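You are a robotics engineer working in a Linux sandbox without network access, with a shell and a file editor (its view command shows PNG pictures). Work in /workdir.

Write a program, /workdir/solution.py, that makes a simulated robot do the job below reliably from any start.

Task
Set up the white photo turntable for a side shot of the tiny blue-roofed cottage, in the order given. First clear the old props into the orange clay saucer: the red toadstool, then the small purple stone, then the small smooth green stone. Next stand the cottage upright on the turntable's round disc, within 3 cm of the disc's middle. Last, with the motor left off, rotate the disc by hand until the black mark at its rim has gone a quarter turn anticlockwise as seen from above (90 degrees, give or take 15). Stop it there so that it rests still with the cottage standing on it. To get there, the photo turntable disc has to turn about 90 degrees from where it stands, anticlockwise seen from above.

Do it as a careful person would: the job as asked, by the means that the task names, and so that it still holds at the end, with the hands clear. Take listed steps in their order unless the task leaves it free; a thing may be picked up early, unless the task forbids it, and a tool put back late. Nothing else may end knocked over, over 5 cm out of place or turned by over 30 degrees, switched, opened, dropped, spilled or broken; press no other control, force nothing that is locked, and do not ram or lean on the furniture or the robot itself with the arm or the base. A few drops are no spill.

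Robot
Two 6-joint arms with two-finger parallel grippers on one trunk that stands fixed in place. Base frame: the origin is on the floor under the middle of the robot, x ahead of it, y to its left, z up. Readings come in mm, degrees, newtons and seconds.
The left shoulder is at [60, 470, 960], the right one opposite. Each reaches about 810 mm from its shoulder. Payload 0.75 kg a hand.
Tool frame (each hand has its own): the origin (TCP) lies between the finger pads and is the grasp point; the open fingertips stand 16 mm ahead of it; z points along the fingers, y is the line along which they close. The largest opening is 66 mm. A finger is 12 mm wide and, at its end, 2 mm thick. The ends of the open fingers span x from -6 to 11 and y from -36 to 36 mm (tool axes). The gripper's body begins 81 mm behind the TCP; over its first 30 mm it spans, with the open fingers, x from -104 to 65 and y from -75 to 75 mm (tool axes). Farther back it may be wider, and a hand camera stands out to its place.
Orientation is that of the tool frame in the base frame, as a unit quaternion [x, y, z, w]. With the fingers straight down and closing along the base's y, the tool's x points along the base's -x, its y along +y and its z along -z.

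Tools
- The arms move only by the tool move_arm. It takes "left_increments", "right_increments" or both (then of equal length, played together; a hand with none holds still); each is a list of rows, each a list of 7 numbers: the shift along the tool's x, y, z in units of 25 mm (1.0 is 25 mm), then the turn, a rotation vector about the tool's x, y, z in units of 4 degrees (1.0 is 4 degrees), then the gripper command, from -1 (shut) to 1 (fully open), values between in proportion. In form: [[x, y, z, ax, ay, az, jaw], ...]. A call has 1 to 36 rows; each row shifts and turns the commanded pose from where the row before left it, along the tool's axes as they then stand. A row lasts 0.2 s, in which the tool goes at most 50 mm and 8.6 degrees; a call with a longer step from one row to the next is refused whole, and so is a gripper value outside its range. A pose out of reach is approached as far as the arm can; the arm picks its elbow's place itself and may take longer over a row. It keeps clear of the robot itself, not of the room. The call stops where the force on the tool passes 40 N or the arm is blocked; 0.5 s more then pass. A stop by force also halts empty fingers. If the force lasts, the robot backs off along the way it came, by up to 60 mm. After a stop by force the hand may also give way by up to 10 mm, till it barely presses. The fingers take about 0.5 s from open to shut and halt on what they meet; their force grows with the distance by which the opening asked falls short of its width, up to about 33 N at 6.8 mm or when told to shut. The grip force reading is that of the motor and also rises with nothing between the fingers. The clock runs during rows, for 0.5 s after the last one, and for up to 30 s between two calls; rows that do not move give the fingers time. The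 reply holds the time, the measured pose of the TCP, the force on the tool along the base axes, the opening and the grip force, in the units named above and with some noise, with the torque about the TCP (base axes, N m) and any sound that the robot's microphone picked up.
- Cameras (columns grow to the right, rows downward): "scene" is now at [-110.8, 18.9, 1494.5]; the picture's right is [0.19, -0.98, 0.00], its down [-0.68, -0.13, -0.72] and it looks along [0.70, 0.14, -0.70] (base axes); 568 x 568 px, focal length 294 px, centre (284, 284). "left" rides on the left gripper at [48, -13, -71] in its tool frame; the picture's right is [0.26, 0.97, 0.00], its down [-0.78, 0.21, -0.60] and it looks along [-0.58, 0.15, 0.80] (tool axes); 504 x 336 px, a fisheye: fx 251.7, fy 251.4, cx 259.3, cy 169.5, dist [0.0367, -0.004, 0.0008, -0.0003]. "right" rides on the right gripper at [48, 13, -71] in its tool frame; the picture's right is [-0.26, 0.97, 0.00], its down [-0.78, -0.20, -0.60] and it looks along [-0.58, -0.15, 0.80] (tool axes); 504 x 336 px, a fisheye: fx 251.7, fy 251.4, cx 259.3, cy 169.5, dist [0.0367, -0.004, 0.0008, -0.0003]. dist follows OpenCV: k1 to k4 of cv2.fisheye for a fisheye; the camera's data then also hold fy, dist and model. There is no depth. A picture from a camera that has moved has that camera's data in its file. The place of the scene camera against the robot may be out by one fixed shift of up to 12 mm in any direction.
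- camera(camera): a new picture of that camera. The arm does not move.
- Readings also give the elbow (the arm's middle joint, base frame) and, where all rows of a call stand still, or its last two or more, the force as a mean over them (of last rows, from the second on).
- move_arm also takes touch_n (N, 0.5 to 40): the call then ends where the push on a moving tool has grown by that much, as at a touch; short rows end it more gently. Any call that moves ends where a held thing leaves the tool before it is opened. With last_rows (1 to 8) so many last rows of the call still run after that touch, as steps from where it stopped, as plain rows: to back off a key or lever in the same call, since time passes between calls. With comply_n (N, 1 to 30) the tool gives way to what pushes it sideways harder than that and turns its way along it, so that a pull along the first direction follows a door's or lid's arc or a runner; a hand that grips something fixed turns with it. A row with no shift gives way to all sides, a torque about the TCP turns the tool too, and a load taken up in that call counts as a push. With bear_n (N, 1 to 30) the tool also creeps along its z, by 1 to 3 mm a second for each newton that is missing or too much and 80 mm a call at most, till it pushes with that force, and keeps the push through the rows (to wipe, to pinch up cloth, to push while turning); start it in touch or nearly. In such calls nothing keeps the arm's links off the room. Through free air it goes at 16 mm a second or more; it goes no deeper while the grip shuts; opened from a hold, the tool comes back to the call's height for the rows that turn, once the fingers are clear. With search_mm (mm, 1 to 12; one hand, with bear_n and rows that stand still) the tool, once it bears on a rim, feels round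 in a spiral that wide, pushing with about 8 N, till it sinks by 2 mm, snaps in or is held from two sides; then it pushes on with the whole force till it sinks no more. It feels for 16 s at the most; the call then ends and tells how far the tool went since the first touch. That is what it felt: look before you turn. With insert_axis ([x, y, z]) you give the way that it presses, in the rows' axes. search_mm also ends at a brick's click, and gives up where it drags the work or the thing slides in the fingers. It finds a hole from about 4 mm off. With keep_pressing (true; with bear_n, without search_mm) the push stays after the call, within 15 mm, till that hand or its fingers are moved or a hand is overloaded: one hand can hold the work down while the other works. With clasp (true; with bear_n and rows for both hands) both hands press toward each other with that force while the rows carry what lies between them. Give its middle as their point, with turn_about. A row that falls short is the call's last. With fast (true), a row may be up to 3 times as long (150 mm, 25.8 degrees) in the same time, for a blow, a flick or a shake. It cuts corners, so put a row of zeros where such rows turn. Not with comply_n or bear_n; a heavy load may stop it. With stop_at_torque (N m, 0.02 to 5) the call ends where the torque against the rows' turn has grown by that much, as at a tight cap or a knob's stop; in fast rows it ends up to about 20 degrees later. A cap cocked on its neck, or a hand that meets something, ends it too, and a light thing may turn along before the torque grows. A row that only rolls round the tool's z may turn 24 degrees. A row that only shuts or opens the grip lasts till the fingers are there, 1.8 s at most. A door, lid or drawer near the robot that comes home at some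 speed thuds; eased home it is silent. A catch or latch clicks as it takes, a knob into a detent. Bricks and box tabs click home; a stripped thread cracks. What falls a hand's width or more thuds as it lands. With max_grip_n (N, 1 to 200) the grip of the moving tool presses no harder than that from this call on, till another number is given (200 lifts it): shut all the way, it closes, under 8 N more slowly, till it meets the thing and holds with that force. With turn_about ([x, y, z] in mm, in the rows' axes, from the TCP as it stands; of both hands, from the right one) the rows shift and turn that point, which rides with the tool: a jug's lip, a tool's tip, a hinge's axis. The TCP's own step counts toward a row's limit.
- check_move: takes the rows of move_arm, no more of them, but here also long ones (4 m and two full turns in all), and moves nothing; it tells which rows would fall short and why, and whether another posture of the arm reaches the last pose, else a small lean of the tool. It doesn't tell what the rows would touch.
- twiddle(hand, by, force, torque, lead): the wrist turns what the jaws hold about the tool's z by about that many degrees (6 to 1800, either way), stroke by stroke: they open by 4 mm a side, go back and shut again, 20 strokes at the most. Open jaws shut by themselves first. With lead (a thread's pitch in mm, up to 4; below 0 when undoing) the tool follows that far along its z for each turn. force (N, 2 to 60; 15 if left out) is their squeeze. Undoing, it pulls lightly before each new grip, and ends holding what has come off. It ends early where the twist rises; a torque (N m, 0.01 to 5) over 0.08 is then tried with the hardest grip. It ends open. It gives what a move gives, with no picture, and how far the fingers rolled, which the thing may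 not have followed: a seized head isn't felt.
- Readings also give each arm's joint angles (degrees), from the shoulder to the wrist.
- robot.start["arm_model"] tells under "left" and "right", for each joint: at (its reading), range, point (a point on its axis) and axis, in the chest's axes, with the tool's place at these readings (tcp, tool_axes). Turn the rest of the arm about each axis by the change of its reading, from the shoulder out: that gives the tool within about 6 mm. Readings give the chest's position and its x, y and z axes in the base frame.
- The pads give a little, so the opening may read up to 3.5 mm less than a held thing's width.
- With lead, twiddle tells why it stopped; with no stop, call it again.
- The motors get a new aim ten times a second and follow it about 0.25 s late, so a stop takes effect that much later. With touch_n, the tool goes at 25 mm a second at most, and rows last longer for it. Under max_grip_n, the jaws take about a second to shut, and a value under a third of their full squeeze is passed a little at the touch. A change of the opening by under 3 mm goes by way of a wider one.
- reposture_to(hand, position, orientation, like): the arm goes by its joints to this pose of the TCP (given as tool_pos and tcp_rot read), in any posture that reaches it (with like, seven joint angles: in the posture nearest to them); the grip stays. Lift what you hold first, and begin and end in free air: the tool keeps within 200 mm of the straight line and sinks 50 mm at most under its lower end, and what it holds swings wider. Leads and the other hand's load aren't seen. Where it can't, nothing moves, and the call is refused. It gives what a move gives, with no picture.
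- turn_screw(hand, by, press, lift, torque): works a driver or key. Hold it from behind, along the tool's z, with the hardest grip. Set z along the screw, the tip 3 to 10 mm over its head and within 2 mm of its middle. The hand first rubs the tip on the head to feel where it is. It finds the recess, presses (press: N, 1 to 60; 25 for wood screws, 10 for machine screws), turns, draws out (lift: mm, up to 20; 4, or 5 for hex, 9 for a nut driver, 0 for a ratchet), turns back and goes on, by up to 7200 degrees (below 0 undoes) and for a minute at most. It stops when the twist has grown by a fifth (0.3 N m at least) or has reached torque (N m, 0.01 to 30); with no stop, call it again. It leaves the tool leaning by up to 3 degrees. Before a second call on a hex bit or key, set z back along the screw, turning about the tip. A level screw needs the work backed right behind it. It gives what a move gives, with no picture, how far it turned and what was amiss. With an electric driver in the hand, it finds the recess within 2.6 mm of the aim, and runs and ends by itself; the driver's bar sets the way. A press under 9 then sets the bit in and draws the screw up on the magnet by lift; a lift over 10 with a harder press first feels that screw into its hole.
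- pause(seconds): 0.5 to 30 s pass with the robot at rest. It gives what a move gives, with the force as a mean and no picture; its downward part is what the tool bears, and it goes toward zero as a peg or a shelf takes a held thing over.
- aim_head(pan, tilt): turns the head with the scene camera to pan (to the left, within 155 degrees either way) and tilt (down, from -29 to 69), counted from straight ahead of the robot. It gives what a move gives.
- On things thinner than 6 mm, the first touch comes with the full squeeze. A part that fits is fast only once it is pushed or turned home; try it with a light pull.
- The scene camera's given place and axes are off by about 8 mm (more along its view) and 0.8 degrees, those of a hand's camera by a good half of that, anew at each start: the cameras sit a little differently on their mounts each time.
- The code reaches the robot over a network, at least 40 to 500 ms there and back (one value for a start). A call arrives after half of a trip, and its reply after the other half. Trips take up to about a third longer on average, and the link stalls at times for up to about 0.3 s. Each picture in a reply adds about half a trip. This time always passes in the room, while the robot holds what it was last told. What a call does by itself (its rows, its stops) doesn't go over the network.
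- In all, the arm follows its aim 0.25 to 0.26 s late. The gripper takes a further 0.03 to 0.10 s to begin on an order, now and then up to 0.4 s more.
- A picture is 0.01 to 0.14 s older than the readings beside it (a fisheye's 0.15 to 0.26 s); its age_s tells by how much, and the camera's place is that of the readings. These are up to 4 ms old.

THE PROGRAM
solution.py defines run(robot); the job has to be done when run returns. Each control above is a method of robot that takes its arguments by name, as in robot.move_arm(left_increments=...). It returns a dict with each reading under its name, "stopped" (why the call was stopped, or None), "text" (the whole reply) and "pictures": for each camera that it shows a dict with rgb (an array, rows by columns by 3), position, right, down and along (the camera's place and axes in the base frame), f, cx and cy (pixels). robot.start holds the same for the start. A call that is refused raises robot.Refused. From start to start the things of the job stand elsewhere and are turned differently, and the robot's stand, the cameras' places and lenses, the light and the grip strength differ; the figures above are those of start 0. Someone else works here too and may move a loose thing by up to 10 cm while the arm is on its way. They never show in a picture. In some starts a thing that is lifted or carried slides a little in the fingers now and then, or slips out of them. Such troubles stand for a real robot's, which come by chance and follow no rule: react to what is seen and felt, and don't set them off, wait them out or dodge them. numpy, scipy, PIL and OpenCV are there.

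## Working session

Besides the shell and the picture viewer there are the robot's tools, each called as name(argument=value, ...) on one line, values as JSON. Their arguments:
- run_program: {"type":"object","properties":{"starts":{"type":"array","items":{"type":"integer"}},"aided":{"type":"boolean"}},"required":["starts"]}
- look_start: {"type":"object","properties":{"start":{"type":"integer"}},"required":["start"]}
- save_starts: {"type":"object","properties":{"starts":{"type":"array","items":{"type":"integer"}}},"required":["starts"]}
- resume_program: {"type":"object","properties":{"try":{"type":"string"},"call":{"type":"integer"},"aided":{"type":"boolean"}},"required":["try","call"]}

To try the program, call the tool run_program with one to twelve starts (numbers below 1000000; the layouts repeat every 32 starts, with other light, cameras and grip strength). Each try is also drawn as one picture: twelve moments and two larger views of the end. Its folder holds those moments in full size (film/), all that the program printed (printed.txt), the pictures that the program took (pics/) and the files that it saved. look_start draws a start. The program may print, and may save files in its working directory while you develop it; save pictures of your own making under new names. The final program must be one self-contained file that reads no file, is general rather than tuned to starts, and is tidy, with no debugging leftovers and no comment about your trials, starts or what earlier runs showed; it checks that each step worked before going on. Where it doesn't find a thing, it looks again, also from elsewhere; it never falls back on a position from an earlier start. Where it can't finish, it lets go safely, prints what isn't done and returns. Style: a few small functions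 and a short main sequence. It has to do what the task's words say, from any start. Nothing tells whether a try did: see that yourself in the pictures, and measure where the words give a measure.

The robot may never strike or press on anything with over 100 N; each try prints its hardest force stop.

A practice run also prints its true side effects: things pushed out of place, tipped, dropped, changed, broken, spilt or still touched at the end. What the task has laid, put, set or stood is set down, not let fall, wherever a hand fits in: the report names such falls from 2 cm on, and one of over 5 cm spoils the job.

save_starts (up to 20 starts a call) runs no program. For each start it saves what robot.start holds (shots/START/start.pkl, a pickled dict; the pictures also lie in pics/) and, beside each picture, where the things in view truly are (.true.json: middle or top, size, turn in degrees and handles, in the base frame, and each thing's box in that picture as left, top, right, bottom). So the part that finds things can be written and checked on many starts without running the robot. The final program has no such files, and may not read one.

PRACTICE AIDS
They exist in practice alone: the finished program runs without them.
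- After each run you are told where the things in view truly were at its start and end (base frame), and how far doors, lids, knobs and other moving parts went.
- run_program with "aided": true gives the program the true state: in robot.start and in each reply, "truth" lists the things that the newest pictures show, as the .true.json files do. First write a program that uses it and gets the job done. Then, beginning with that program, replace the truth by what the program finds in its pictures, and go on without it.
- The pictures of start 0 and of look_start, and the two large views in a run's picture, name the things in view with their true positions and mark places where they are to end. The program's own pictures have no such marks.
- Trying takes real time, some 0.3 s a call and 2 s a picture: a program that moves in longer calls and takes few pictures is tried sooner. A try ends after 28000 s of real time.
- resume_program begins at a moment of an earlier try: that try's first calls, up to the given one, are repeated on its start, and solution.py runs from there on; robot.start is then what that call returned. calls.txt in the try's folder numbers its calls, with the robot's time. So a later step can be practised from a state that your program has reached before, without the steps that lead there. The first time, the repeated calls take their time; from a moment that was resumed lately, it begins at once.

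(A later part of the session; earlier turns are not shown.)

View /workdir/v/a.png

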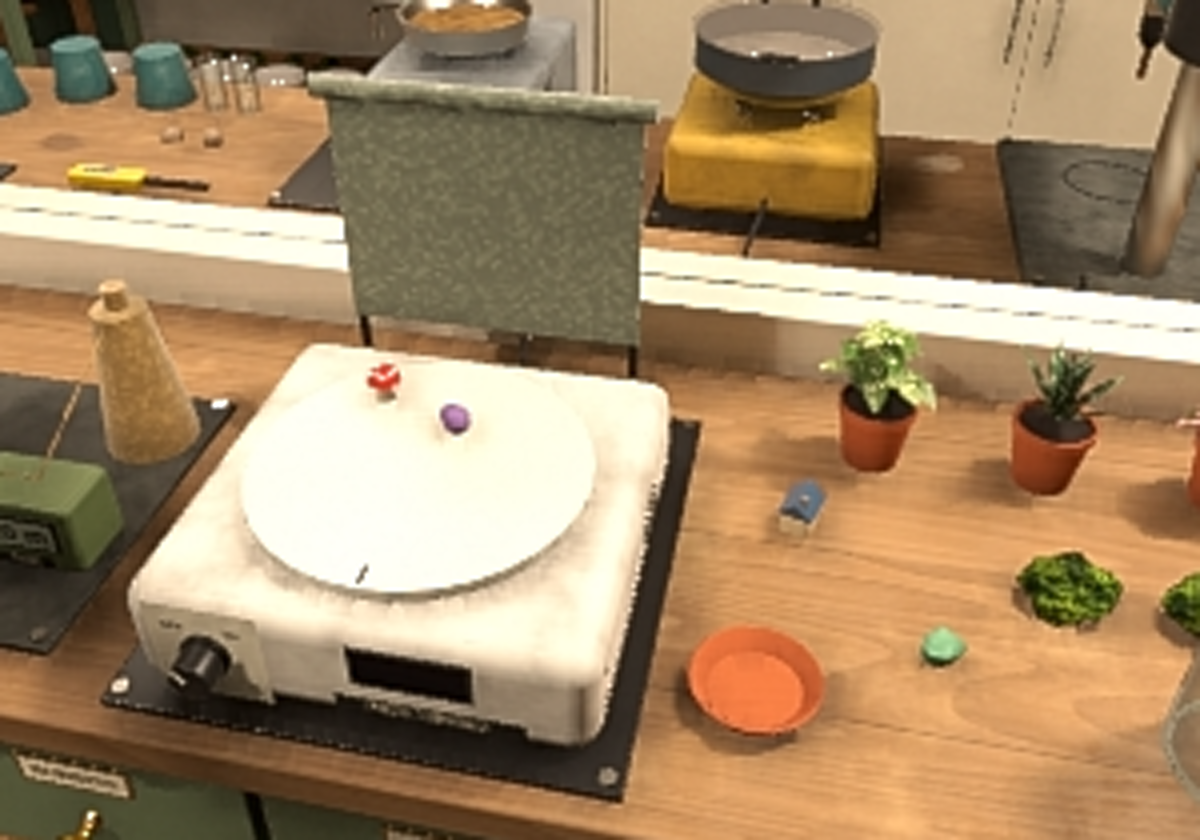

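View /workdir/v/b.png

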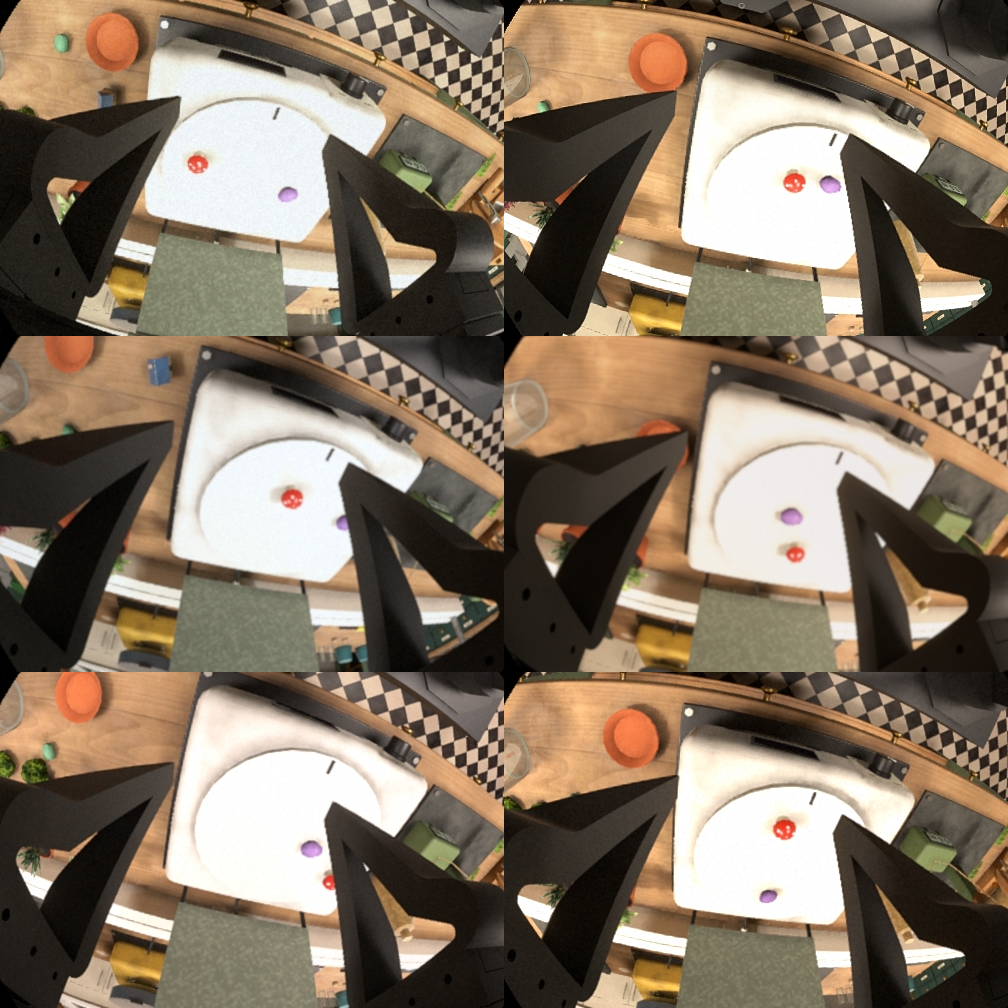

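```bash
cd /workdir; cat > solution.py <<'E'
import numpy as np, pickle, time
from scipy.spatial.transform import Rotation as Rot
def run(robot):
    log=[]
    st={'r':robot.start}
    def pose(h):
        r=st['r']; return np.array(r[h+'_tool_pos']),Rot.from_quat(r[h+'_tcp_rot'])
    def show(tag,r,h):
        st['r']=r
        print(tag,round(r['time'],2),r[h+'_tool_pos'],np.round((Rot.from_quat(r[h+'_tcp_rot'])*Rot.from_quat([0,1,0,0]).inv()).as_rotvec(degrees=True),1),r[h+'_ft_force'],r[h+'_gripper_width'],r[h+'_joint angles'],r['stopped'],list(r.get('pictures',{})))
    def rows(h,p1,R1,jaw):
        p0,R0=pose(h)
        rv=(R0.inv()*R1).as_rotvec(degrees=True)
        n=int(max(np.linalg.norm(p1-p0)/30,np.linalg.norm(rv)/7,1))+1
        out=[];R=R0
        for i in range(n):
            out.append([*(R.inv().apply((p1-p0)/n)/25),*(rv/n/4),jaw])
            R=R*Rot.from_rotvec(rv/n,degrees=True)
        return [[float(x) for x in r] for r in out]
    h='left'
    show('start',robot.start,h)
    for i in range(3):
        t=time.time()
        r=robot.move_arm(left_increments=[[0,0,0,0,0,0,1]]); show('zero',r,h)
        print(time.time()-t)
    print(r['text']); print(r.keys())
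    for d in [-1,1,.08,.08,.08,.08,-.08,-.08,-.08,-.08]:
        r=robot.move_arm(left_increments=[[0,0,d,0,0,0,1]]); show('z%s'%d,r,h)
    for d in [1,-1,.08,.08,.08,.08,-.08,-.08,-.08,-.08]:
        r=robot.move_arm(left_increments=[[0,d,0,0,0,0,1]]); show('y%s'%d,r,h)
    r=robot.pause(seconds=2); show('pause',r,h)
    t=time.time()
    r=robot.camera(camera='left'); print(r['text'],r.keys(),time.time()-t)
    r=robot.check_move(left_increments=[[-12,-8,8,0,0,0,1]]); print(r)
    r=robot.aim_head(pan=0,tilt=45); print(r['text'],r.keys())
    D=Rot.from_quat([0,1,0,0])
    r=robot.reposture_to(hand='left',position=[400,300,1150],orientation=[0,1,0,0]); show('rep',r,h); print(r['text'])
    r=robot.move_arm(left_increments=[[0,0,0,0,0,0,-1]]); show('shut',r,h)
    r=robot.camera(camera='left')
    r=robot.camera(camera='scene')
    import os,sys
    print(os.getcwd(),sys.version,os.cpu_count())
E
```

```text
(no output)
```

run_program(starts=[0], aided=true)

```text
start 0: the program ran to its end; ended at 26 s after 31 calls; force stops 0; side effects: none; picture: runs/004_start0/film.png
truly, at the start (base frame, mm): clay toadstool middle [464.0, 146.0, 1002.0], turned 28.0 degrees; clay saucer middle [370.0, -28.0, 889.0], turned -2.0 degrees; tumbled amethyst middle [491.0, 279.0, 997.0], turned -55.0 degrees; tumbled jade middle [385.0, -129.0, 889.0], turned 180.0 degrees; tiny cottage middle [470.0, -35.0, 898.0], turned -2.0 degrees; turntable disc top [490.0, 220.0, 988.0], turned -90.0 degrees; photo turntable disc middle [490.0, 220.0, 982.0], turned to 0.0 degrees (shut 0.0, open 360.0); clip jar clip middle [374.0, -504.0, 1047.0], turned to 0.0 degrees (shut 0.0, open 150.0); clip jar lid middle [429.0, -504.0, 1052.0], turned to -0.0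 degrees (shut 0.0, open 220.0); clip jar clip middle [374.0, -344.0, 1047.0], turned to 0.0 degrees (shut 0.0, open 150.0); clip jar lid middle [429.0, -344.0, 1052.0], turned to -0.0 degrees (shut 0.0, open 220.0); clip jar middle [430.0, -504.0, 962.0], turned -90.0 degrees; small spray bottle trigger middle [539.0, -564.0, 1060.0], turned to -0.0 degrees (shut 0.0, open 20.0); photo turntable switch middle [327.0, 320.0, 932.0], turned to 0.0 degrees (shut 0.0, open 90.0); clip jar middle [430.0, -344.0, 962.0], turned -90.0 degrees; small spray bottle middle [570.0, -564.0, 992.0], turned 0.0 degrees
truly, at the end (base frame, mm): clay toadstool middle [464.0, 146.0, 1002.0], turned 28.0 degrees; clay saucer middle [370.0, -28.0, 889.0], turned -2.0 degrees; tumbled amethyst middle [491.0, 279.0, 997.0], turned -55.0 degrees; tumbled jade middle [385.0, -129.0, 889.0], turned 180.0 degrees; tiny cottage middle [470.0, -35.0, 898.0], turned -2.0 degrees; turntable disc top [490.0, 220.0, 988.0], turned -90.0 degrees; photo turntable disc middle [490.0, 220.0, 982.0], turned to 0.0 degrees (shut 0.0, open 360.0); clip jar clip middle [374.0, -504.0, 1047.0], turned to 0.0 degrees (shut 0.0, open 150.0); clip jar lid middle [429.0, -504.0, 1052.0], turned to -0.0 degrees (shut 0.0, open 220.0); clip jar clip middle [374.0, -344.0, 1047.0], turned to 0.0 degrees (shut 0.0, open 150.0); clip jar lid middle [429.0, -344.0, 1052.0], turned to -0.0 degrees (shut 0.0, open 220.0); photo turntable switch middle [327.0, 320.0, 932.0], turned to 0.0 degrees (shut 0.0, open 90.0); clip jar middle [430.0, -504.0, 962.0], turned -90.0 degrees; small spray bottle trigger middle [539.0, -564.0, 1060.0], turned to -0.0 degrees (shut 0.0, open 20.0); clip jar middle [430.0, -344.0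, 962.0], turned -90.0 degrees; small spray bottle middle [570.0, -564.0, 992.0], turned 0.0 degrees
truly, parts that move: photo turntable disc turns from 0 (shut) to 360 (open) degrees: 0 at the start, 0 to 0 on the way, 0 at the end; clip jar clip turns from 0 (shut) to 150 (open) degrees: 0 at the start, 0 to 0 on the way, 0 at the end; clip jar lid turns from 0 (shut) to 220 (open) degrees: -0 at the start, -0 to -0 on the way, -0 at the end; clip jar clip turns from 0 (shut) to 150 (open) degrees: 0 at the start, 0 to 0 on the way, 0 at the end; clip jar lid turns from 0 (shut) to 220 (open) degrees: -0 at the start, -0 to -0 on the way, -0 at the end; small spray bottle trigger turns from 0 (shut) to 20 (open) degrees: -0 at the start, -0 to -0 on the way, -0 at the end; photo turntable switch turns from 0 (shut) to 90 (open) degrees: 0 at the start, 0 to 0 on the way, 0 at the end
, 'handles': [[322.0, 320.0, 932.0]], 'moves': 'turns', 'axis': [1.0, 0.0, 0.0], 'pivot': [340.0, 320.0, 932.0], 'now': 0.0, 'shut_open': [0.0, 90.0]}, {'name': 'small spray bottle', 'centre': [570.0, -564.0, 992.0], 'size': [99.0, 52.0, 225.0], 'yaw': 0.0, 'tilt': 0, 'foot_top_z': [880.0, 1105.0]}], 'pictures': {}}
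time: 23.5
left_tool_pos: [304.7, 182.6, 1172.0]
left_tcp_rot: [0.0, 1.0, 0.0, -0.001]
left_ft_force: [-5.8, 8.1, -8.3]
left_torque: [-0.16, -0.18, -0.01]
left_gripper_width: 65.9
left_finger_force: 0.1
left_joint angles: [49.5, 8.8, 0.0, 56.7, 0.1, 114.6, 49.6]
left_elbow: [128.0, 390.1, 1246.9]
right_tool_pos: [300.5, -470.9, 1158.0]
right_tcp_rot: [0.0, 1.0, -0.001, -0.004]
right_ft_force: [0.0, 0.8, 0.2]
right_torque: [-0.05, -0.07, -0.04]
right_gripper_width: 65.9
right_finger_force: 0.0
right_joint angles: [-0.2, -19.2, 0.0, 90.7, -0.1, 109.0, -0.2]
right_elbow: [18.0, -470.3, 1263.0]
chest position: [-0.0, -0.0, 960.0]
chest axes: [[1.0, 0.0, 0.0], [0.0, 1.0, 0.0], [0.0, 0.0, 1.0]]
head pan, tilt: [0.0, 45.0] dict_keys(['stopped', 'text', 'time', 'left_tool_pos', 'left_tcp_rot', 'left_ft_force', 'left_torque', 'left_gripper_width', 'left_finger_force', 'left_joint angles', 'left_elbow', 'right_tool_pos', 'right_tcp_rot', 'right_ft_force', 'right_torque', 'right_gripper_width', 'right_finger_force', 'right_joint angles', 'right_elbow', 'chest position', 'chest axes', 'head pan, tilt', 'truth', 'pictures'])
rep 24.8 [404.8, 295.2, 1136.3] [ 1.1  1.8 -0.2] [18.0, -10.0, 11.8] 65.9 [27.0, 9.4, 0.0, 63.2, -0.2, 109.6, 26.6] None []
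time: 24.8
left_tool_pos: [404.8, 295.2, 1136.3]
left_tcp_rot: [0.002, 1.0, 0.01, -0.016]
left_ft_force: [18.0, -10.0, 11.8]
left_torque: [0.15, 0.43, 0.01]
left_gripper_width: 65.9
left_finger_force: 0.0
left_joint angles: [27.0, 9.4, 0.0, 63.2, -0.2, 109.6, 26.6]
left_elbow: [155.9, 421.1, 1246.0]
right_tool_pos: [300.5, -470.9, 1158.0]
right_tcp_rot: [0.0, 1.0, -0.001, -0.004]
right_ft_force: [0.2, 0.0, -0.4]
right_torque: [-0.01, -0.03, -0.03]
right_gripper_width: 65.9
right_finger_force: 0.1
right_joint angles: [-0.2, -19.2, 0.0, 90.7, -0.1, 109.0, -0.2]
right_elbow: [18.0, -470.3, 1263.0]
chest position: [-0.0, -0.0, 960.0]
chest axes: [[1.0, 0.0, 0.0], [0.0, 1.0, 0.0], [0.0, 0.0, 1.0]]
head pan, tilt: [0.0, 45.0]
shut 26.0 [404.6, 296.5, 1136.9] [1.1 1.7 0. ] [16.9, -9.3, 12.3] 0.0 [26.8, 9.2, 0.0, 63.4, -0.2, 109.5, 26.7] None []
/workdir/runs/004_start0 3.13.15 (main, Aug  5 2026, 12:25:43) [GCC 15.3.0] 2
```

```bash
cd /workdir; ls -R runs/004_start0; cut -c1-420 runs/004_start0/printed.txt | grep -v '^right_\|^chest\|^left_' | head -60; head -40 runs/004_start0/calls.txt | cut -c1-200 | tail -8
```

```text
runs/004_start0:
calls.txt
film
film.png
pics
printed.txt
solution.py

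runs/004_start0/film:
00_0s.png
01_5s.png
02_5s.png
03_11s.png
04_11s.png
05_16s.png
06_16s.png
07_22s.png
08_22s.png
09_26s.png
10_26s.png
11_26s.png

runs/004_start0/pics:
000_left.json
000_left.png
000_right.json
000_right.png
000_scene.json
000_scene.png
029_left.json
029_left.png
034_left.json
034_left.png
035_scene.json
035_scene.png
start 0.0 [305.3, 180.7, 1168.9] [0.3 0.3 0. ] [0.4, 0.1, 0.2] 65.9 [49.7, 9.3, 0.0, 56.6, 0.0, 114.6, 49.7] None ['scene', 'right', 'left']
zero 0.8 [305.3, 180.7, 1168.9] [0.3 0.3 0. ] [-2.4, 1.8, -3.2] 65.9 [49.7, 9.3, 0.0, 56.6, 0.0, 114.6, 49.7] None []
1.186645746231079
zero 1.6 [305.3, 180.7, 1169.0] [0.3 0.3 0. ] [-2.2, 1.2, -3.2] 65.9 [49.7, 9.3, 0.0, 56.6, 0.0, 114.6, 49.7] None []
1.0130038261413574
zero 2.5 [305.3, 180.7, 1169.0] [0.3 0.3 0. ] [-2.0, 2.4, -2.7] 65.9 [49.7, 9.3, 0.0, 56.6, 0.0, 114.6, 49.7] None []
1.0615098476409912
time: 2.5
left joints allow a turn about the tool's z of: [220.0, -120.0]
head pan, tilt: [11.1, 44.2]
dict_keys(['stopped', 'text', 'time', 'left_tool_pos', 'left_tcp_rot', 'left_ft_force', 'left_mean force', 'left_torque', 'left_gripper_width', 'left_finger_force', 'left_joint angles', 'left_elbow', 'right_tool_pos', 'right_tcp_rot', 'right_ft_force', 'right_mean force', 'right_torque', 'right_gripper_width', 'right_finger_force', 'right_joint angles', 'right_elbow', "left joints allow a turn about the tool's z of",
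z-1 3.3 [304.0, 182.5, 1196.0] [0.  0.1 0.1] [-12.3, 14.4, -17.0] 65.9 [49.7, 11.9, 0.0, 47.1, 0.1, 121.1, 49.7] None []
z1 4.3 [307.5, 176.3, 1162.7] [1.3 1.1 0.1] [14.0, -15.6, 14.2] 65.9 [49.9, 10.8, 0.0, 55.8, 0.1, 115.1, 49.9] None []
z0.08 5.1 [307.2, 176.2, 1161.1] [1.3 1.1 0.1] [14.1, -15.6, 15.2] 65.9 [49.9, 10.6, 0.0, 56.5, 0.1, 114.6, 49.9] None []
z0.08 5.9 [307.0, 176.7, 1158.4] [1.3 1.1 0.1] [13.1, -16.0, 13.8] 65.9 [49.9, 10.2, 0.0, 57.5, 0.1, 114.0, 49.9] None []
z0.08 6.7 [307.2, 176.5, 1156.9] [1.3 1.1 0.1] [12.3, -15.6, 13.6] 65.9 [49.9, 10.1, 0.0, 58.0, 0.1, 113.6, 49.9] None []
z0.08 7.6 [306.8, 176.7, 1154.7] [1.3 1.1 0. ] [12.0, -16.1, 14.4] 65.9 [49.9, 9.8, 0.0, 58.9, 0.1, 113.0, 49.9] None []
z-0.08 8.4 [306.9, 176.8, 1154.7] [1.3 1.1 0. ] [4.7, -6.8, 0.9] 65.9 [49.9, 9.8, 0.0, 58.9, 0.1, 112.9, 49.9] None []
z-0.08 9.3 [306.5, 177.5, 1156.6] [1.3 1.1 0. ] [-1.9, 1.6, -9.8] 65.9 [49.9, 9.8, 0.0, 58.6, 0.1, 113.3, 49.8] None []
z-0.08 10.1 [306.5, 177.8, 1160.1] [1.  0.9 0. ] [-5.8, 4.3, -11.2] 65.9 [49.9, 9.8, 0.0, 57.8, 0.1, 113.8, 49.9] None []
z-0.08 10.9 [305.6, 178.4, 1164.5] [0.8 0.7 0. ] [-6.7, 4.9, -11.8] 65.9 [49.8, 9.8, 0.0, 56.9, 0.1, 114.4, 49.8] None []
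y1 11.8 [308.3, 201.5, 1163.6] [1.1 1.1 0. ] [11.9, -13.2, 14.0] 65.9 [47.2, 6.4, 0.0, 61.7, 0.1, 113.5, 47.2] None []
y-1 12.6 [304.9, 185.0, 1171.1] [0.1 0.1 0.1] [-10.2, 13.3, -15.2] 65.9 [49.3, 8.4, 0.0, 57.5, 0.1, 114.3, 49.4] None []
y0.08 13.4 [304.6, 184.0, 1171.4] [0.1 0.1 0.1] [-5.6, 7.1, -8.2] 65.9 [49.4, 8.6, 0.0, 57.2, 0.1, 114.5, 49.5] None []
y0.08 14.3 [304.6, 184.0, 1171.4] [0.1 0.1 0. ] [3.2, -4.9, 7.1] 65.9 [49.4, 8.6, 0.0, 57.2, 0.1, 114.5, 49.5] None []
y0.08 15.1 [305.0, 185.1, 1168.7] [0.5 0.5 0. ] [6.8, -8.9, 11.3] 65.9 [49.3, 8.6, 0.0, 57.7, 0.1, 114.4, 49.3] None []
y0.08 16.0 [305.3, 185.8, 1166.4] [0.8 0.8 0. ] [8.8, -12.6, 13.6] 65.9 [49.1, 8.6, 0.0, 58.2, 0.1, 114.3, 49.1] None []
y-0.08 16.8 [305.6, 186.2, 1165.3] [0.9 0.8 0. ] [4.3, -4.2, 2.7] 65.9 [49.1, 8.6, 0.0, 58.4, 0.1, 114.3, 49.1] None []
y-0.08 17.6 [305.6, 186.2, 1165.5] [0.9 0.8 0.1] [-5.8, 7.9, -11.0] 65.9 [49.1, 8.5, 0.0, 58.4, 0.1, 114.3, 49.1] None []
y-0.08 18.5 [305.3, 184.8, 1168.8] [0.3 0.5 0.1] [-7.5, 12.0, -14.6] 65.9 [49.2, 8.5, 0.0, 57.7, 0.1, 114.3, 49.3] None []
y-0.08 19.3 [304.7, 183.0, 1171.6] [0.1 0.1 0.1] [-10.1, 14.0, -15.4] 65.9 [49.5, 8.7, 0.0, 57.0, 0.1, 114.5, 49.6] None []
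pause 21.9 [304.7, 182.7, 1172.0] [0.  0.1 0. ] [-9.8, 11.8, -13.2] 65.9 [49.5, 8.8, 0.0, 56.8, 0.1, 114.5, 49.6] None []
taken dict_keys(['stopped', 'text', 'taken', 'truth', 'pictures']) 2.164275646209717
{'stopped': None, 'text': 'left hand would fall short: row 1 (row 1: joint 5 at its end (1 is at the shoulder); short by 268.0 mm and 0.0 degrees; no clear posture reaches the last pose from here)', 'left hand would fall short': 'row 1 (row 1: joint 5 at its end (1 is at the shoulder); short by 268.0 mm and 0.0 degrees; no clear posture reaches the last pose from here)', 'truth': [{'name': 'clay toadstool', 'centre':
time: 23.5
head pan, tilt: [0.0, 45.0] dict_keys(['stopped', 'text', 'time', 'left_tool_pos', 'left_tcp_rot', 'left_ft_force', 'left_torque', 'left_gripper_width', 'left_finger_force', 'left_joint angles', 'left_elbow', 'right_tool_pos', 'right_tcp_rot', 'right_ft_force', 'right_torque', 'right_gripper_width', 'right_finger_force', 'right_joint angles', 'right_elbow', 'chest position', 'chest axes', 'head pan, tilt', 'truth', '
rep 24.8 [404.8, 295.2, 1136.3] [ 1.1  1.8 -0.2] [18.0, -10.0, 11.8] 65.9 [27.0, 9.4, 0.0, 63.2, -0.2, 109.6, 26.6] None []
time: 24.8
head pan, tilt: [0.0, 45.0]
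shut 26.0 [404.6, 296.5, 1136.9] [1.1 1.7 0. ] [16.9, -9.3, 12.3] 0.0 [26.8, 9.2, 0.0, 63.4, -0.2, 109.5, 26.7] None []
/workdir/runs/004_start0 3.13.15 (main, Aug  5 2026, 12:25:43) [GCC 15.3.0] 2
24 21.9 s pause
25 22.0 s camera
26 22.2 s check_move
27 23.5 s aim_head
28 24.8 s reposture_to
29 26.0 s move_arm
30 26.2 s camera
31 26.3 s camera
```

View /workdir/runs/004_start0/film.png

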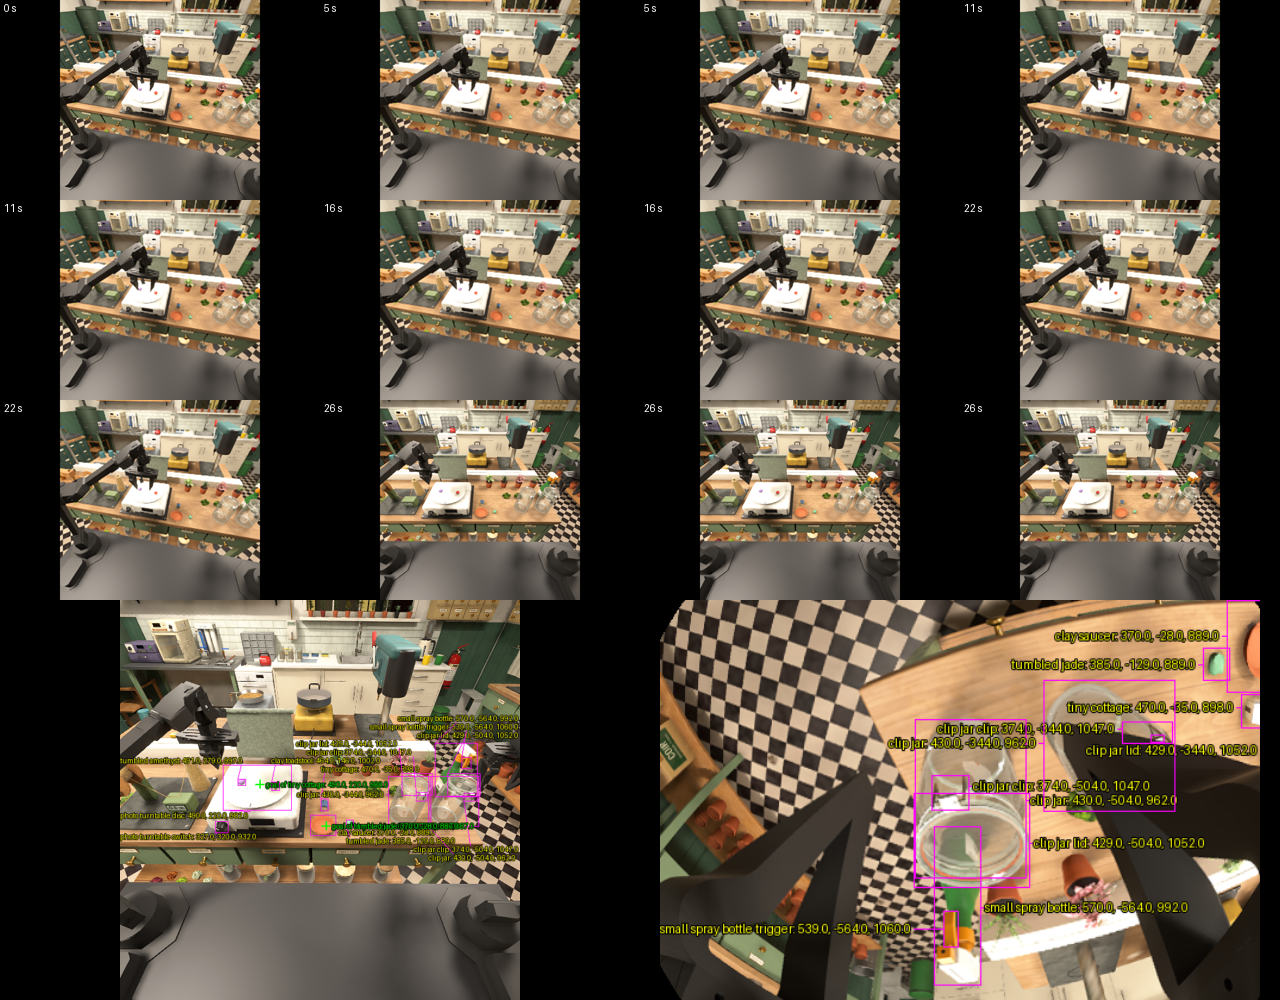

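```bash
cd /workdir; cat > kin.py <<'E'
import numpy as np
from scipy.spatial.transform import Rotation as Rot
SH={'left':np.array([60,470,960.]),'right':np.array([60,-470,960.])}
DOWN=Rot.from_quat([0,1,0,0])
def fk(m,q,jac=False):
    R=np.eye(3);t=np.zeros(3);ax=[];pt=[]
    for a,p,d in zip(m['axis'],m['point'],np.array(q)-m['at']):
        a=np.array(a,float);p=np.array(p,float)+[0,0,960]
        ax.append(R@a);pt.append(R@p+t)
        Q=Rot.from_rotvec(a*np.radians(d)).as_matrix()
        t=t+R@(p-Q@p);R=R@Q
    P=R@(np.array(m['tcp'])+[0,0,960])+t
    O=Rot.from_matrix(R@np.array(m['tool_axes']).T)
    if jac:
        ax=np.array(ax);pt=np.array(pt)
        return P,O,np.vstack([np.cross(ax,P-pt).T*np.pi/180,ax.T]),ax,pt
    return P,O
def ik(m,p,R,q):
    q=np.array(q,float)
    for i in range(60):
        P,O,J,_,_=fk(m,q,True)
        e=np.r_[p-P,(R*O.inv()).as_rotvec(degrees=True)]
        if np.abs(e).max()<1e-3: break
        d=np.linalg.solve(J.T@J+1e-4*np.eye(7),J.T@e)
        q+=d*min(1,15/np.abs(d).max())
    return q
def orient(h,p,lean,roll):
    az=np.degrees(np.arctan2(*(np.array(p)-SH[h])[1::-1]))
    return Rot.from_euler('z',az,degrees=True)*Rot.from_euler('y',-lean,degrees=True)*DOWN*Rot.from_euler('z',roll,degrees=True)
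def rows(p0,R0,p1,R1,jaw,step=30):
    rv=(R0.inv()*R1).as_rotvec(degrees=True)
    n=int(max(np.linalg.norm(p1-p0)/step,np.linalg.norm(rv)/8))+1
    out=[];R=R0
    for i in range(n):
        out.append([*(R.inv().apply((p1-p0)/n)/25),*(rv/n/4),jaw])
        R=R*Rot.from_rotvec(rv/n,degrees=True)
    return [[float(x) for x in r] for r in out]
E
cat > solution.py <<'E'
import sys; sys.path.insert(0,'/workdir')
from kin import *
import pickle
def run(robot):
    log=[]
    cmd={}
    def go(h,p,R,jaw=1,pic=True,scene=False):
        p=np.array(p,float)
        r=robot.move_arm(**{h+'_increments':rows(*cmd[h],p,R,jaw)+[[0,0,0,0,0,0,jaw]]*2}); cmd[h]=(p,R)
        e={'h':h,'p':p,'q':R.as_quat(),'r':r}
        if pic: e['pic']=robot.camera(camera=h)['pictures'][h]
        if scene: e['scene']=robot.camera(camera='scene')['pictures']['scene']
        log.append(e)
        if r['stopped']: print(len(log),r['stopped'])
    robot.aim_head(pan=3,tilt=45)
    for h,s in (('left',1),('right',-1)):
        p=np.array([300,s*560,1160.]);R=orient(h,p,0,0)
        robot.reposture_to(hand=h,position=list(p),orientation=list(R.as_quat())); cmd[h]=(p,R)
    log.append({'scene':robot.camera(camera='scene')['pictures']['scene']})
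    L=[((380,300,1160),0,0),((400,220,1140),0,-35),((400,220,1140),0,50),((450,220,1120),0,-120),((450,220,1100),25,0),((480,150,1070),25,-40),((450,200,1060),0,0),((480,270,1050),10,20),
       ((400,50,1120),25,0),((370,-30,1060),25,0),((370,-30,980),25,0),((370,-30,940),25,0),((380,-60,980),35,60),((380,-60,980),35,-60),((380,-110,940),40,0),((440,-20,980),35,0),((400,50,1140),25,0),((300,560,1160),0,0)]
    for i,(p,l,r) in enumerate(L): go('left',p,orient('left',p,l,r),scene=i in (2,3,11))
    L=[((330,-200,1170),0,0),((380,-100,1100),0,40),((380,-100,1000),0,40),((385,-125,940),0,40),((385,-125,940),10,-40),((385,-125,940),10,130),((450,-60,1000),20,0),((460,-45,950),20,45),((420,0,1120),20,0),((420,120,1120),45,0)]
    for i,(p,l,r) in enumerate(L): go('right',p,orient('right',p,l,r),scene=i in (4,5,9))
    p,l,r=L[-2]
    for j in (.3,-.3,-1): go('right',p,orient('right',p,l,r),jaw=j)
    pickle.dump((robot.start,log),open('log.pkl','wb'))
E
```

```text
(no output)
```

run_program(starts=[0,32], aided=true)

```text
start 0: the program ran to its end; ended at 93 s after 72 calls; force stops 0; side effects: none; picture: runs/005_start0/film.png
truly, at the start (base frame, mm): clay toadstool middle [464.0, 146.0, 1002.0], turned 28.0 degrees; clay saucer middle [370.0, -28.0, 889.0], turned -2.0 degrees; tumbled amethyst middle [491.0, 279.0, 997.0], turned -55.0 degrees; tumbled jade middle [385.0, -129.0, 889.0], turned 180.0 degrees; tiny cottage middle [470.0, -35.0, 898.0], turned -2.0 degrees; turntable disc top [490.0, 220.0, 988.0], turned -90.0 degrees; photo turntable disc middle [490.0, 220.0, 982.0], turned to 0.0 degrees (shut 0.0, open 360.0); clip jar clip middle [374.0, -504.0, 1047.0], turned to 0.0 degrees (shut 0.0, open 150.0); clip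 jar lid middle [429.0, -504.0, 1052.0], turned to -0.0 degrees (shut 0.0, open 220.0); clip jar clip middle [374.0, -344.0, 1047.0], turned to 0.0 degrees (shut 0.0, open 150.0); clip jar lid middle [429.0, -344.0, 1052.0], turned to -0.0 degrees (shut 0.0, open 220.0); clip jar middle [430.0, -504.0, 962.0], turned -90.0 degrees; small spray bottle trigger middle [539.0, -564.0, 1060.0], turned to -0.0 degrees (shut 0.0, open 20.0); photo turntable switch middle [327.0, 320.0, 932.0], turned to 0.0 degrees (shut 0.0, open 90.0); clip jar middle [430.0, -344.0, 962.0], turned -90.0 degrees; small spray bottle middle [570.0, -564.0, 992.0], turned 0.0 degrees
truly, at the end (base frame, mm): clay toadstool middle [464.0, 146.0, 1002.0], turned 28.0 degrees; clay saucer middle [370.0, -28.0, 889.0], turned -2.0 degrees; tumbled amethyst middle [491.0, 279.0, 997.0], turned -55.0 degrees; tumbled jade middle [385.0, -129.0, 889.0], turned 180.0 degrees; tiny cottage middle [470.0, -35.0, 898.0], turned -2.0 degrees; turntable disc top [490.0, 220.0, 988.0], turned -90.0 degrees; photo turntable disc middle [490.0, 220.0, 982.0], turned to 0.0 degrees (shut 0.0, open 360.0); twine reel crank middle [440.0, 680.0, 1045.0], turned to -0.0 degrees (shut 0.0, open 360.0); clip jar lid middle [429.0, -344.0, 1052.0], turned to -0.0 degrees (shut 0.0, open 220.0); moss cushion middle [560.0, -250.0, 893.0]; pilea middle [700.0, -98.0, 944.0], turned -89.0 degrees; photo turntable switch middle [327.0, 320.0, 932.0], turned to 0.0 degrees (shut 0.0, open 90.0); clip jar middle [430.0, -344.0, 962.0], turned -90.0 degrees; pipettes drawer middle [439.0, -125.0, 736.0], slid to 0.0 (shut 0.0, open 270.0); fern leaf middle [370.0, 800.0, 881.0], turned -180.0 degrees; haworthia middle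 [691.0, -244.0, 940.0], turned -136.0 degrees
truly, parts that move: photo turntable disc turns from 0 (shut) to 360 (open) degrees: 0 at the start, 0 to 0 on the way, 0 at the end; clip jar clip turns from 0 (shut) to 150 (open) degrees: 0 at the start, 0 to 0 on the way, 0 at the end; clip jar lid turns from 0 (shut) to 220 (open) degrees: -0 at the start, -0 to -0 on the way, -0 at the end; clip jar clip turns from 0 (shut) to 150 (open) degrees: 0 at the start, 0 to 0 on the way, 0 at the end; clip jar lid turns from 0 (shut) to 220 (open) degrees: -0 at the start, -0 to -0 on the way, -0 at the end; small spray bottle trigger turns from 0 (shut) to 20 (open) degrees: -0 at the start, -0 to -0 on the way, -0 at the end; photo turntable switch turns from 0 (shut) to 90 (open) degrees: 0 at the start, 0 to 0 on the way, 0 at the end; twine reel crank turns from 0 (shut) to 360 (open) degrees: -0 at the start, -0 to -0 on the way, -0 at the end

start 32: the program ran to its end; ended at 103 s after 72 calls; force stops 0; side effects: none; picture: runs/005_start32/film.png
truly, at the start (base frame, mm): clay toadstool middle [464.0, 146.0, 1002.0], turned 28.0 degrees; clay saucer middle [370.0, -28.0, 889.0], turned -2.0 degrees; tumbled amethyst middle [491.0, 279.0, 997.0], turned -55.0 degrees; tumbled jade middle [385.0, -129.0, 889.0], turned 180.0 degrees; tiny cottage middle [470.0, -35.0, 898.0], turned -2.0 degrees; turntable disc top [490.0, 220.0, 988.0], turned -90.0 degrees; photo turntable disc middle [490.0, 220.0, 982.0], turned to 0.0 degrees (shut 0.0, open 360.0); clip jar clip middle [374.0, -504.0, 1047.0], turned to 0.0 degrees (shut 0.0, open 150.0); clip jar lid middle [429.0, -504.0, 1052.0], turned to -0.0 degrees (shut 0.0,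 open 220.0); clip jar clip middle [374.0, -344.0, 1047.0], turned to 0.0 degrees (shut 0.0, open 150.0); clip jar lid middle [429.0, -344.0, 1052.0], turned to -0.0 degrees (shut 0.0, open 220.0); clip jar middle [430.0, -504.0, 962.0], turned -90.0 degrees; photo turntable switch middle [327.0, 320.0, 932.0], turned to 0.0 degrees (shut 0.0, open 90.0); small spray bottle trigger middle [539.0, -564.0, 1060.0], turned to -0.0 degrees (shut 0.0, open 20.0); clip jar middle [430.0, -344.0, 962.0], turned -90.0 degrees; small spray bottle middle [570.0, -564.0, 992.0], turned 0.0 degrees
truly, at the end (base frame, mm): clay toadstool middle [464.0, 146.0, 1002.0], turned 28.0 degrees; clay saucer middle [370.0, -28.0, 889.0], turned -2.0 degrees; tumbled amethyst middle [491.0, 279.0, 997.0], turned -55.0 degrees; tumbled jade middle [385.0, -129.0, 889.0], turned 180.0 degrees; tiny cottage middle [470.0, -35.0, 898.0], turned -2.0 degrees; turntable disc top [490.0, 220.0, 988.0], turned -90.0 degrees; photo turntable disc middle [490.0, 220.0, 982.0], turned to 0.0 degrees (shut 0.0, open 360.0); twine reel crank middle [440.0, 680.0, 1045.0], turned to -0.0 degrees (shut 0.0, open 360.0); photo turntable switch middle [327.0, 320.0, 932.0], turned to 0.0 degrees (shut 0.0, open 90.0); pilea middle [700.0, -98.0, 944.0], turned -89.0 degrees; clip jar lid middle [429.0, -344.0, 1052.0], turned to -0.0 degrees (shut 0.0, open 220.0); moss cushion middle [560.0, -250.0, 893.0]; clip jar middle [430.0, -344.0, 962.0], turned -90.0 degrees; pipettes drawer middle [439.0, -125.0, 736.0], slid to 0.0 (shut 0.0, open 270.0); fern leaf middle [370.0, 800.0, 881.0], turned -180.0 degrees; tampers drawer middle [439.0, 158.0, 736.0], slid to 0.0 (shut 0.0, open 270.0)
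truly, parts that move: photo turntable disc turns from 0 (shut) to 360 (open) degrees: 0 at the start, 0 to 0 on the way, 0 at the end; clip jar clip turns from 0 (shut) to 150 (open) degrees: 0 at the start, 0 to 0 on the way, 0 at the end; clip jar lid turns from 0 (shut) to 220 (open) degrees: -0 at the start, -0 to -0 on the way, -0 at the end; clip jar clip turns from 0 (shut) to 150 (open) degrees: 0 at the start, 0 to 0 on the way, 0 at the end; clip jar lid turns from 0 (shut) to 220 (open) degrees: -0 at the start, -0 to -0 on the way, -0 at the end; photo turntable switch turns from 0 (shut) to 90 (open) degrees: 0 at the start, 0 to 0 on the way, 0 at the end; small spray bottle trigger turns from 0 (shut) to 20 (open) degrees: -0 at the start, -0 to -0 on the way, -0 at the end; twine reel crank turns from 0 (shut) to 360 (open) degrees: -0 at the start, -0 to -0 on the way, -0 at the end
```

```bash
cd /workdir; cat > an1.py <<'E'
from kin import *
import pickle,cv2
np.set_printoptions(precision=1,suppress=True,linewidth=200)
for run in ['005_start0','005_start32']:
    st,log=pickle.load(open(f'runs/{run}/log.pkl','rb'))
    prev=None
    for i,e in enumerate(log[1:],1):
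        h=e['h'];r=e['r'];m=st['arm_model'][h];q=np.array(r[h+'_joint angles'])
        qc=ik(m,e['p'],Rot.from_quat(e['q']),q)
        qm=ik(m,np.array(r[h+'_tool_pos']),Rot.from_quat(r[h+'_tcp_rot']),q)
        k=[0,1,3,4,5,6]
        if prev is not None and (run.endswith('t0') or i<12): print(i,h[0],q[k],'dq',(qc-prev)[k].round(),'err',(qm-qc)[k],np.array(r[h+'_tool_pos'])-e['p'],'fk',fk(m,q)[0]-r[h+'_tool_pos'],r[h+'_ft_force'])
        prev=qc
st,log=pickle.load(open(f'runs/005_start0/log.pkl','rb'))
ims=[e['pic']['rgb'][:,:,::-1].copy() for e in log[1:]]
for i,im in enumerate(ims): cv2.putText(im,str(i+1),(5,20),0,.7,(0,255,255),2)
ims=[ims[i-1] for i in (1,3,4,6,7,8,11,12,15,16,22,26,29,30,31)]
cv2.imwrite('v/a.png',np.vstack([np.hstack(ims[i:i+3]) for i in range(0,15,3)]))
ims=[cv2.resize(e['scene']['rgb'][90:360,130:430,::-1],None,fx=1.7,fy=1.7,interpolation=cv2.INTER_CUBIC) for e in log[1:] if 'scene' in e]
cv2.imwrite('v/b.png',np.vstack([np.hstack(ims[i:i+3]) for i in range(0,6,3)]))
E
python3 an1.py
```

```text
2 l [ 36.2  16.6  53.1   0.2 110.8  34.7] dq [  8.  12. -13.   0.   1.  35.] err [-0.2  0.   1.1  0.2 -0.7 -0.3] [ 1.   0.2 -5.6] fk [-0.5 -0.2  0.5] [-16.7, 13.6, -15.6]
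3 l [ 36.2  17.1  52.3   0.1 111.3 -49.9] dq [  0.   0.  -0.  -0.  -0. -85.] err [-0.1  0.5  0.3  0.  -0.1  0.1] [ 1.4 -0.3 -5.1] fk [ 0.1 -0.2  0.2] [-8.1, 5.4, -5.5]
4 l [ 32.9  27.   40.3   0.2 113.5 119.7] dq [ -4.  10. -12.   0.   2. 170.] err [ 0.3  0.5  0.1  0.2  0.3 -0.3] [-1.3 -2.2 -4.2] fk [-0.1  0.1  0.5] [-10.1, 5.6, -4.1]
5 l [32.9  6.1 80.8 -0.2 70.5  0. ] dq [   0.  -23.   41.   -0.  -43. -120.] err [ 0.3  2.2 -0.2 -0.2  0.5  0.2] [  2.6  -3.6 -17. ] fk [0.2 0.2 0.8] [13.8, -9.8, 6.1]
6 l [37.  17.5 69.1  0.2 69.6 39.4] dq [  5.  13. -12.   0.  -1.  40.] err [-0.2  0.5  0.3  0.   0.4 -0.5] [ 0.5  2.4 -7.2] fk [ 0.1 -0.1  0.5] [-13.4, 11.6, -8.7]
7 l [ 34.8  25.1  55.8   0.2 100.1  -0.2] dq [ -3.   8. -13.  -0.  31. -40.] err [ 0.1  0.5  0.2  0.2  0.1 -0.2] [-1.  -1.2 -5.7] fk [-0.2  0.1 -0.1] [-19.3, 13.5, -10.7]
8 l [ 25.5  16.6  73.5  -0.1  82.6 -20.2] dq [ -9. -10.  18.  -0. -18. -20.] err [ 0.   2.6 -0.6  0.   0.7 -0.1] [  2.9  -1.6 -17.8] fk [-0.2  0.3 -0.3] [19.0, -10.1, 6.2]
9 l [50.6 22.2 52.4  0.3 81.7 -0.4] dq [ 26.   8. -23.   0.  -0.  20.] err [-0.3  0.   1.1  0.2  0.1 -0.3] [ 0.4  3.2 -7.9] fk [ 0.3  0.3 -0. ] [-11.8, 16.5, -9.6]
10 l [57.9 32.4 47.6  0.  76.5 -0.2] dq [ 7. 10. -4.  0. -5. -0.] err [-0.3  0.3  0.9  0.   0.2 -0.2] [ 1.6  3.5 -9.2] fk [-0.1 -0.1 -0.5] [-6.8, 11.4, -3.3]
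11 l [58.1 32.5 64.2 -0.1 60.5  0. ] dq [ -0.  -1.  17.   0. -16.  -0.] err [-0.1  1.6  0.2 -0.1  0.3  0. ] [  0.4   2.  -17.8] fk [-0.1 -0.1 -0.3] [9.9, -14.5, 4.0]
12 l [58.2 32.5 69.5 -0.1 53.8 -0.1] dq [-0.  1.  5.  0. -7. -0.] err [-0.1  0.2  0.  -0.   0.4 -0. ] [-0.2  1.7 -3.3] fk [-0.4 -0.3 -0.2] [1.9, -4.5, 6.4]
13 l [ 58.9  32.5  67.2  -0.2  47.6 -59.8] dq [  1.  -1.  -3.  -0.  -6. -60.] err [-0.   1.   0.8 -0.   0.3  0. ] [ -1.6   3.4 -17.1] fk [-0.4  0.2 -0.5] [-8.4, 13.4, -3.4]
14 l [58.9 32.5 67.   0.2 47.3 59.7] dq [ -0.  -0.   0.   0.  -0. 120.] err [ 0.   1.   0.7  0.1  0.1 -0.2] [ -1.6   2.1 -16. ] fk [-0.3 -0.4  0.4] [-8.3, 14.3, -5.9]
15 l [61.  40.5 61.9 -0.1 38.9 -0.1] dq [  2.   9.  -6.  -0.  -8. -60.] err [-0.1  0.2  1.2 -0.2 -0.1 -0.1] [ -0.9   4.5 -10.9] fk [0.1 0.1 0.1] [-7.8, 13.8, 2.7]
16 l [52.3 34.8 65.6  0.  47.3 -0.2] dq [-9. -9.  5. -0.  8.  0.] err [ 0.1  3.  -0.3  0.  -0.2 -0.2] [  0.   -2.4 -30.6] fk [0.3 0.3 0. ] [15.4, -20.3, -1.5]
17 l [51.1 26.4 45.2 -0.1 86.5 -0.1] dq [ -1.  -7. -22.  -0.  40.   0.] err [ 0.1  2.1  1.3 -0.1 -0.3  0. ] [  3.2  -4.3 -27.6] fk [-0.1 -0.4 -0.8] [-1.9, 1.1, -10.1]
18 l [-20.5 -16.3  88.1  -0.1 108.7  -0.2] dq [-72. -41.  44.  -0.  22.  -0.] err [ 0.1  0.1  0.1 -0.1  0.  -0.2] [ 0.1  0.  -1.4] fk [-0.2  0.   0. ] [-8.1, -3.7, -12.8]
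19 r [ 44.9   9.3  57.8   0.1 113.5   0.4] dq [ 66.  26. -32.   0.   6.   0.] err [-0.1 -0.4  1.8  0.1 -1.   0.4] [ 0.  -0.5 -6.4] fk [ 0.1  0.1 -0.2] [-13.0, -13.6, -16.7]
20 r [ 49.2  33.4  34.1  -0.1 113.5  39.8] dq [  4.  24. -24.   0.  -0.  40.] err [ 0.1 -0.2  1.8 -0.1 -0.6 -0.1] [-1.1 -0.1 -7.4] fk [ 0.6 -0.3  0.1] [-18.6, -22.6, -15.9]
21 r [49.3 29.5 62.9 -0.1 90.3 39.8] dq [  0.  -7.  31.  -0. -24.  -0.] err [ 0.1  2.5 -0.3 -0.2  0.4 -0.1] [  0.2   1.2 -19.9] fk [-0.4 -0.  -0.4] [16.7, 18.2, 4.5]
22 r [46.8 27.5 77.4  0.  77.6 39.7] dq [ -2.  -2.  15.  -0. -13.  -0.] err [ 0.2  2.3 -0.3  0.   0.4 -0.1] [ -2.   -0.1 -18. ] fk [ 0.6 -0.4 -0.1] [15.4, 17.7, 1.2]
23 r [ 46.9  21.   88.2  -0.2  63.4 -39.7] dq [  0.  -6.  11.  -0. -14. -80.] err [ 0.1  2.4 -0.3 -0.1  0.6  0.2] [ -1.6  -0.7 -18.2] fk [-0.3  0.1  0.2] [13.1, 14.0, -0.2]
24 r [ 46.8  20.9  88.6  -0.2  62.9 129.9] dq [ -0.  -0.   0.   0.  -0. 170.] err [ 0.1  2.2  0.  -0.1  0.1 -0.2] [ -1.1  -1.  -18.4] fk [-0.4 -0.4 -0.7] [7.8, 8.5, -2.5]
25 r [46.6 29.3 63.1 -0.2 68.7  0.2] dq [  -0.   10.  -26.   -0.    6. -130.] err [ 0.2  0.3  1.  -0.2 -0.2  0.3] [-2.4 -1.2 -8.5] fk [-0.1  0.  -0.5] [-15.8, -15.0, -5.6]
26 r [46.7 34.4 63.  -0.1 63.4 45. ] dq [ 0.  5.  1.  0. -6. 45.] err [-0.1  0.3 -0.  -0.   0.6 -0.1] [-0.5 -2.1 -3.7] fk [-0.2  0.4  0.3] [1.1, -0.1, 5.4]
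27 r [51.3 46.3 17.1 -0.3 98.  10.7] dq [  6.   8. -46.  -0.  38. -45.] err [-1.3  4.4 -0.7 -0.1 -2.2 10.7] [  9.4  -9.8 -51.1] fk [ 0.3 -0.4  0.3] [-9.5, -11.9, -6.0]
28 r [53.  48.2 14.7 -1.  91.  10.6] dq [  6.   6.  -2.  -0. -29.  -0.] err [-5.6  0.  -0.3 -1.  19.3 10.6] [ 14.8 -98.3 -47.4] fk [0.1 0.  0.3] [-6.9, -8.8, -1.4]
29 r [ 50.8  46.6  14.4   0.1 103.1  10.2] dq [-6. -5. -0.  0. 30.  0.] err [-1.8  2.8  0.2  0.1  1.2 10.2] [  3.7 -23.7 -43.5] fk [ 0.1  0.3 -0.3] [-5.1, -4.9, -4.5]
30 r [ 50.8  46.4  13.3   0.1 103.9  10.1] dq [ 0.  1. -1.  0.  1.  0.] err [-1.8  2.9 -1.3  0.1  2.2 10.1] [  2.5 -25.2 -36.4] fk [-0.1  0.1 -0.1] [-4.9, -5.3, -0.7]
31 r [ 50.7  46.4  13.2   0.3 103.9  10.2] dq [ 0.  0. -0.  0.  0.  0.] err [-1.8  2.1  0.1  0.3  1.4 10.1] [  2.5 -25.3 -35.7] fk [ 0.2  0.  -0.3] [-4.1, -3.8, 0.2]
2 l [ 36.3  17.   52.6   0.  111.3  34.8] dq [  8.  12. -13.   0.   1.  35.] err [-0.   0.5  0.4 -0.1  0.  -0.1] [ 0.9  0.  -5.4] fk [-0.1 -0.2 -0.3] [-16.0, 13.7, -14.7]
3 l [ 36.3  17.   52.4   0.  111.4 -49.8] dq [  0.   0.  -0.  -0.  -0. -85.] err [-0.   0.5  0.2  0.   0.   0.3] [ 1.  -0.4 -5. ] fk [-0.3  0.1  0.3] [-15.6, 11.0, -12.6]
4 l [ 32.8  26.5  41.6   0.2 112.8 119.5] dq [ -4.  10. -12.   0.   2. 170.] err [ 0.1 -0.1  1.3  0.2 -0.3 -0.5] [-1.7 -0.8 -5.5] fk [ 0.1 -0.1 -0.4] [-22.1, 12.3, -13.3]
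5 l [32.8  6.  81.2 -0.1 70.2 -0.1] dq [   0.  -23.   41.   -0.  -43. -120.] err [ 0.1  2.   0.  -0.   0.2 -0.1] [  3.   -2.4 -17.1] fk [-0.2 -0.3 -0.5] [11.5, -9.2, 4.7]
6 l [37.  17.3 69.7  0.1 69.4 39.7] dq [  5.  13. -12.   0.  -1.  40.] err [-0.3  0.5  0.6  0.2  0.4 -0.3] [-0.2  3.2 -8.8] fk [-0.1  0.2  0.2] [-14.4, 12.8, -6.8]
7 l [34.7 25.  56.1  0.2 99.9 -0.2] dq [ -3.   8. -13.  -0.  31. -40.] err [ 0.   0.4  0.5  0.2 -0.  -0.1] [-1.  -0.5 -6.2] fk [ 0.1  0.3 -0.4] [-19.3, 12.7, -10.7]
8 l [ 25.4  16.6  73.5   0.   82.5 -20.2] dq [ -9. -10.  18.  -0. -18. -20.] err [-0.   2.6 -0.5 -0.1  0.6 -0.1] [  3.3  -0.9 -18.6] fk [-0.  -0.1  0.4] [19.3, -10.7, 7.2]
9 l [50.8 22.4 52.   0.2 81.8 -0.2] dq [ 26.   8. -23.   0.  -0.  20.] err [-0.2  0.3  0.8  0.1  0.2 -0.1] [ 0.5  2.  -7.6] fk [-0.3 -0.2  0.2] [-13.6, 17.2, -11.6]
10 l [58.1 32.4 47.6  0.  76.6  0. ] dq [ 7. 10. -4. -0. -5.  0.] err [-0.1  0.3  1.  -0.   0.2  0.1] [-0.3  2.6 -9.7] fk [-0.1 -0.  -0.1] [-11.9, 21.7, -7.8]
11 l [58.2 32.5 64.3  0.  60.3 -0.2] dq [  0.  -1.  17.  -0. -16.   0.] err [-0.   1.6  0.3 -0.1  0.2 -0. ] [ -0.4   1.3 -18.6] fk [-0.2 -0.3  0.1] [8.9, -15.5, 3.4]
```

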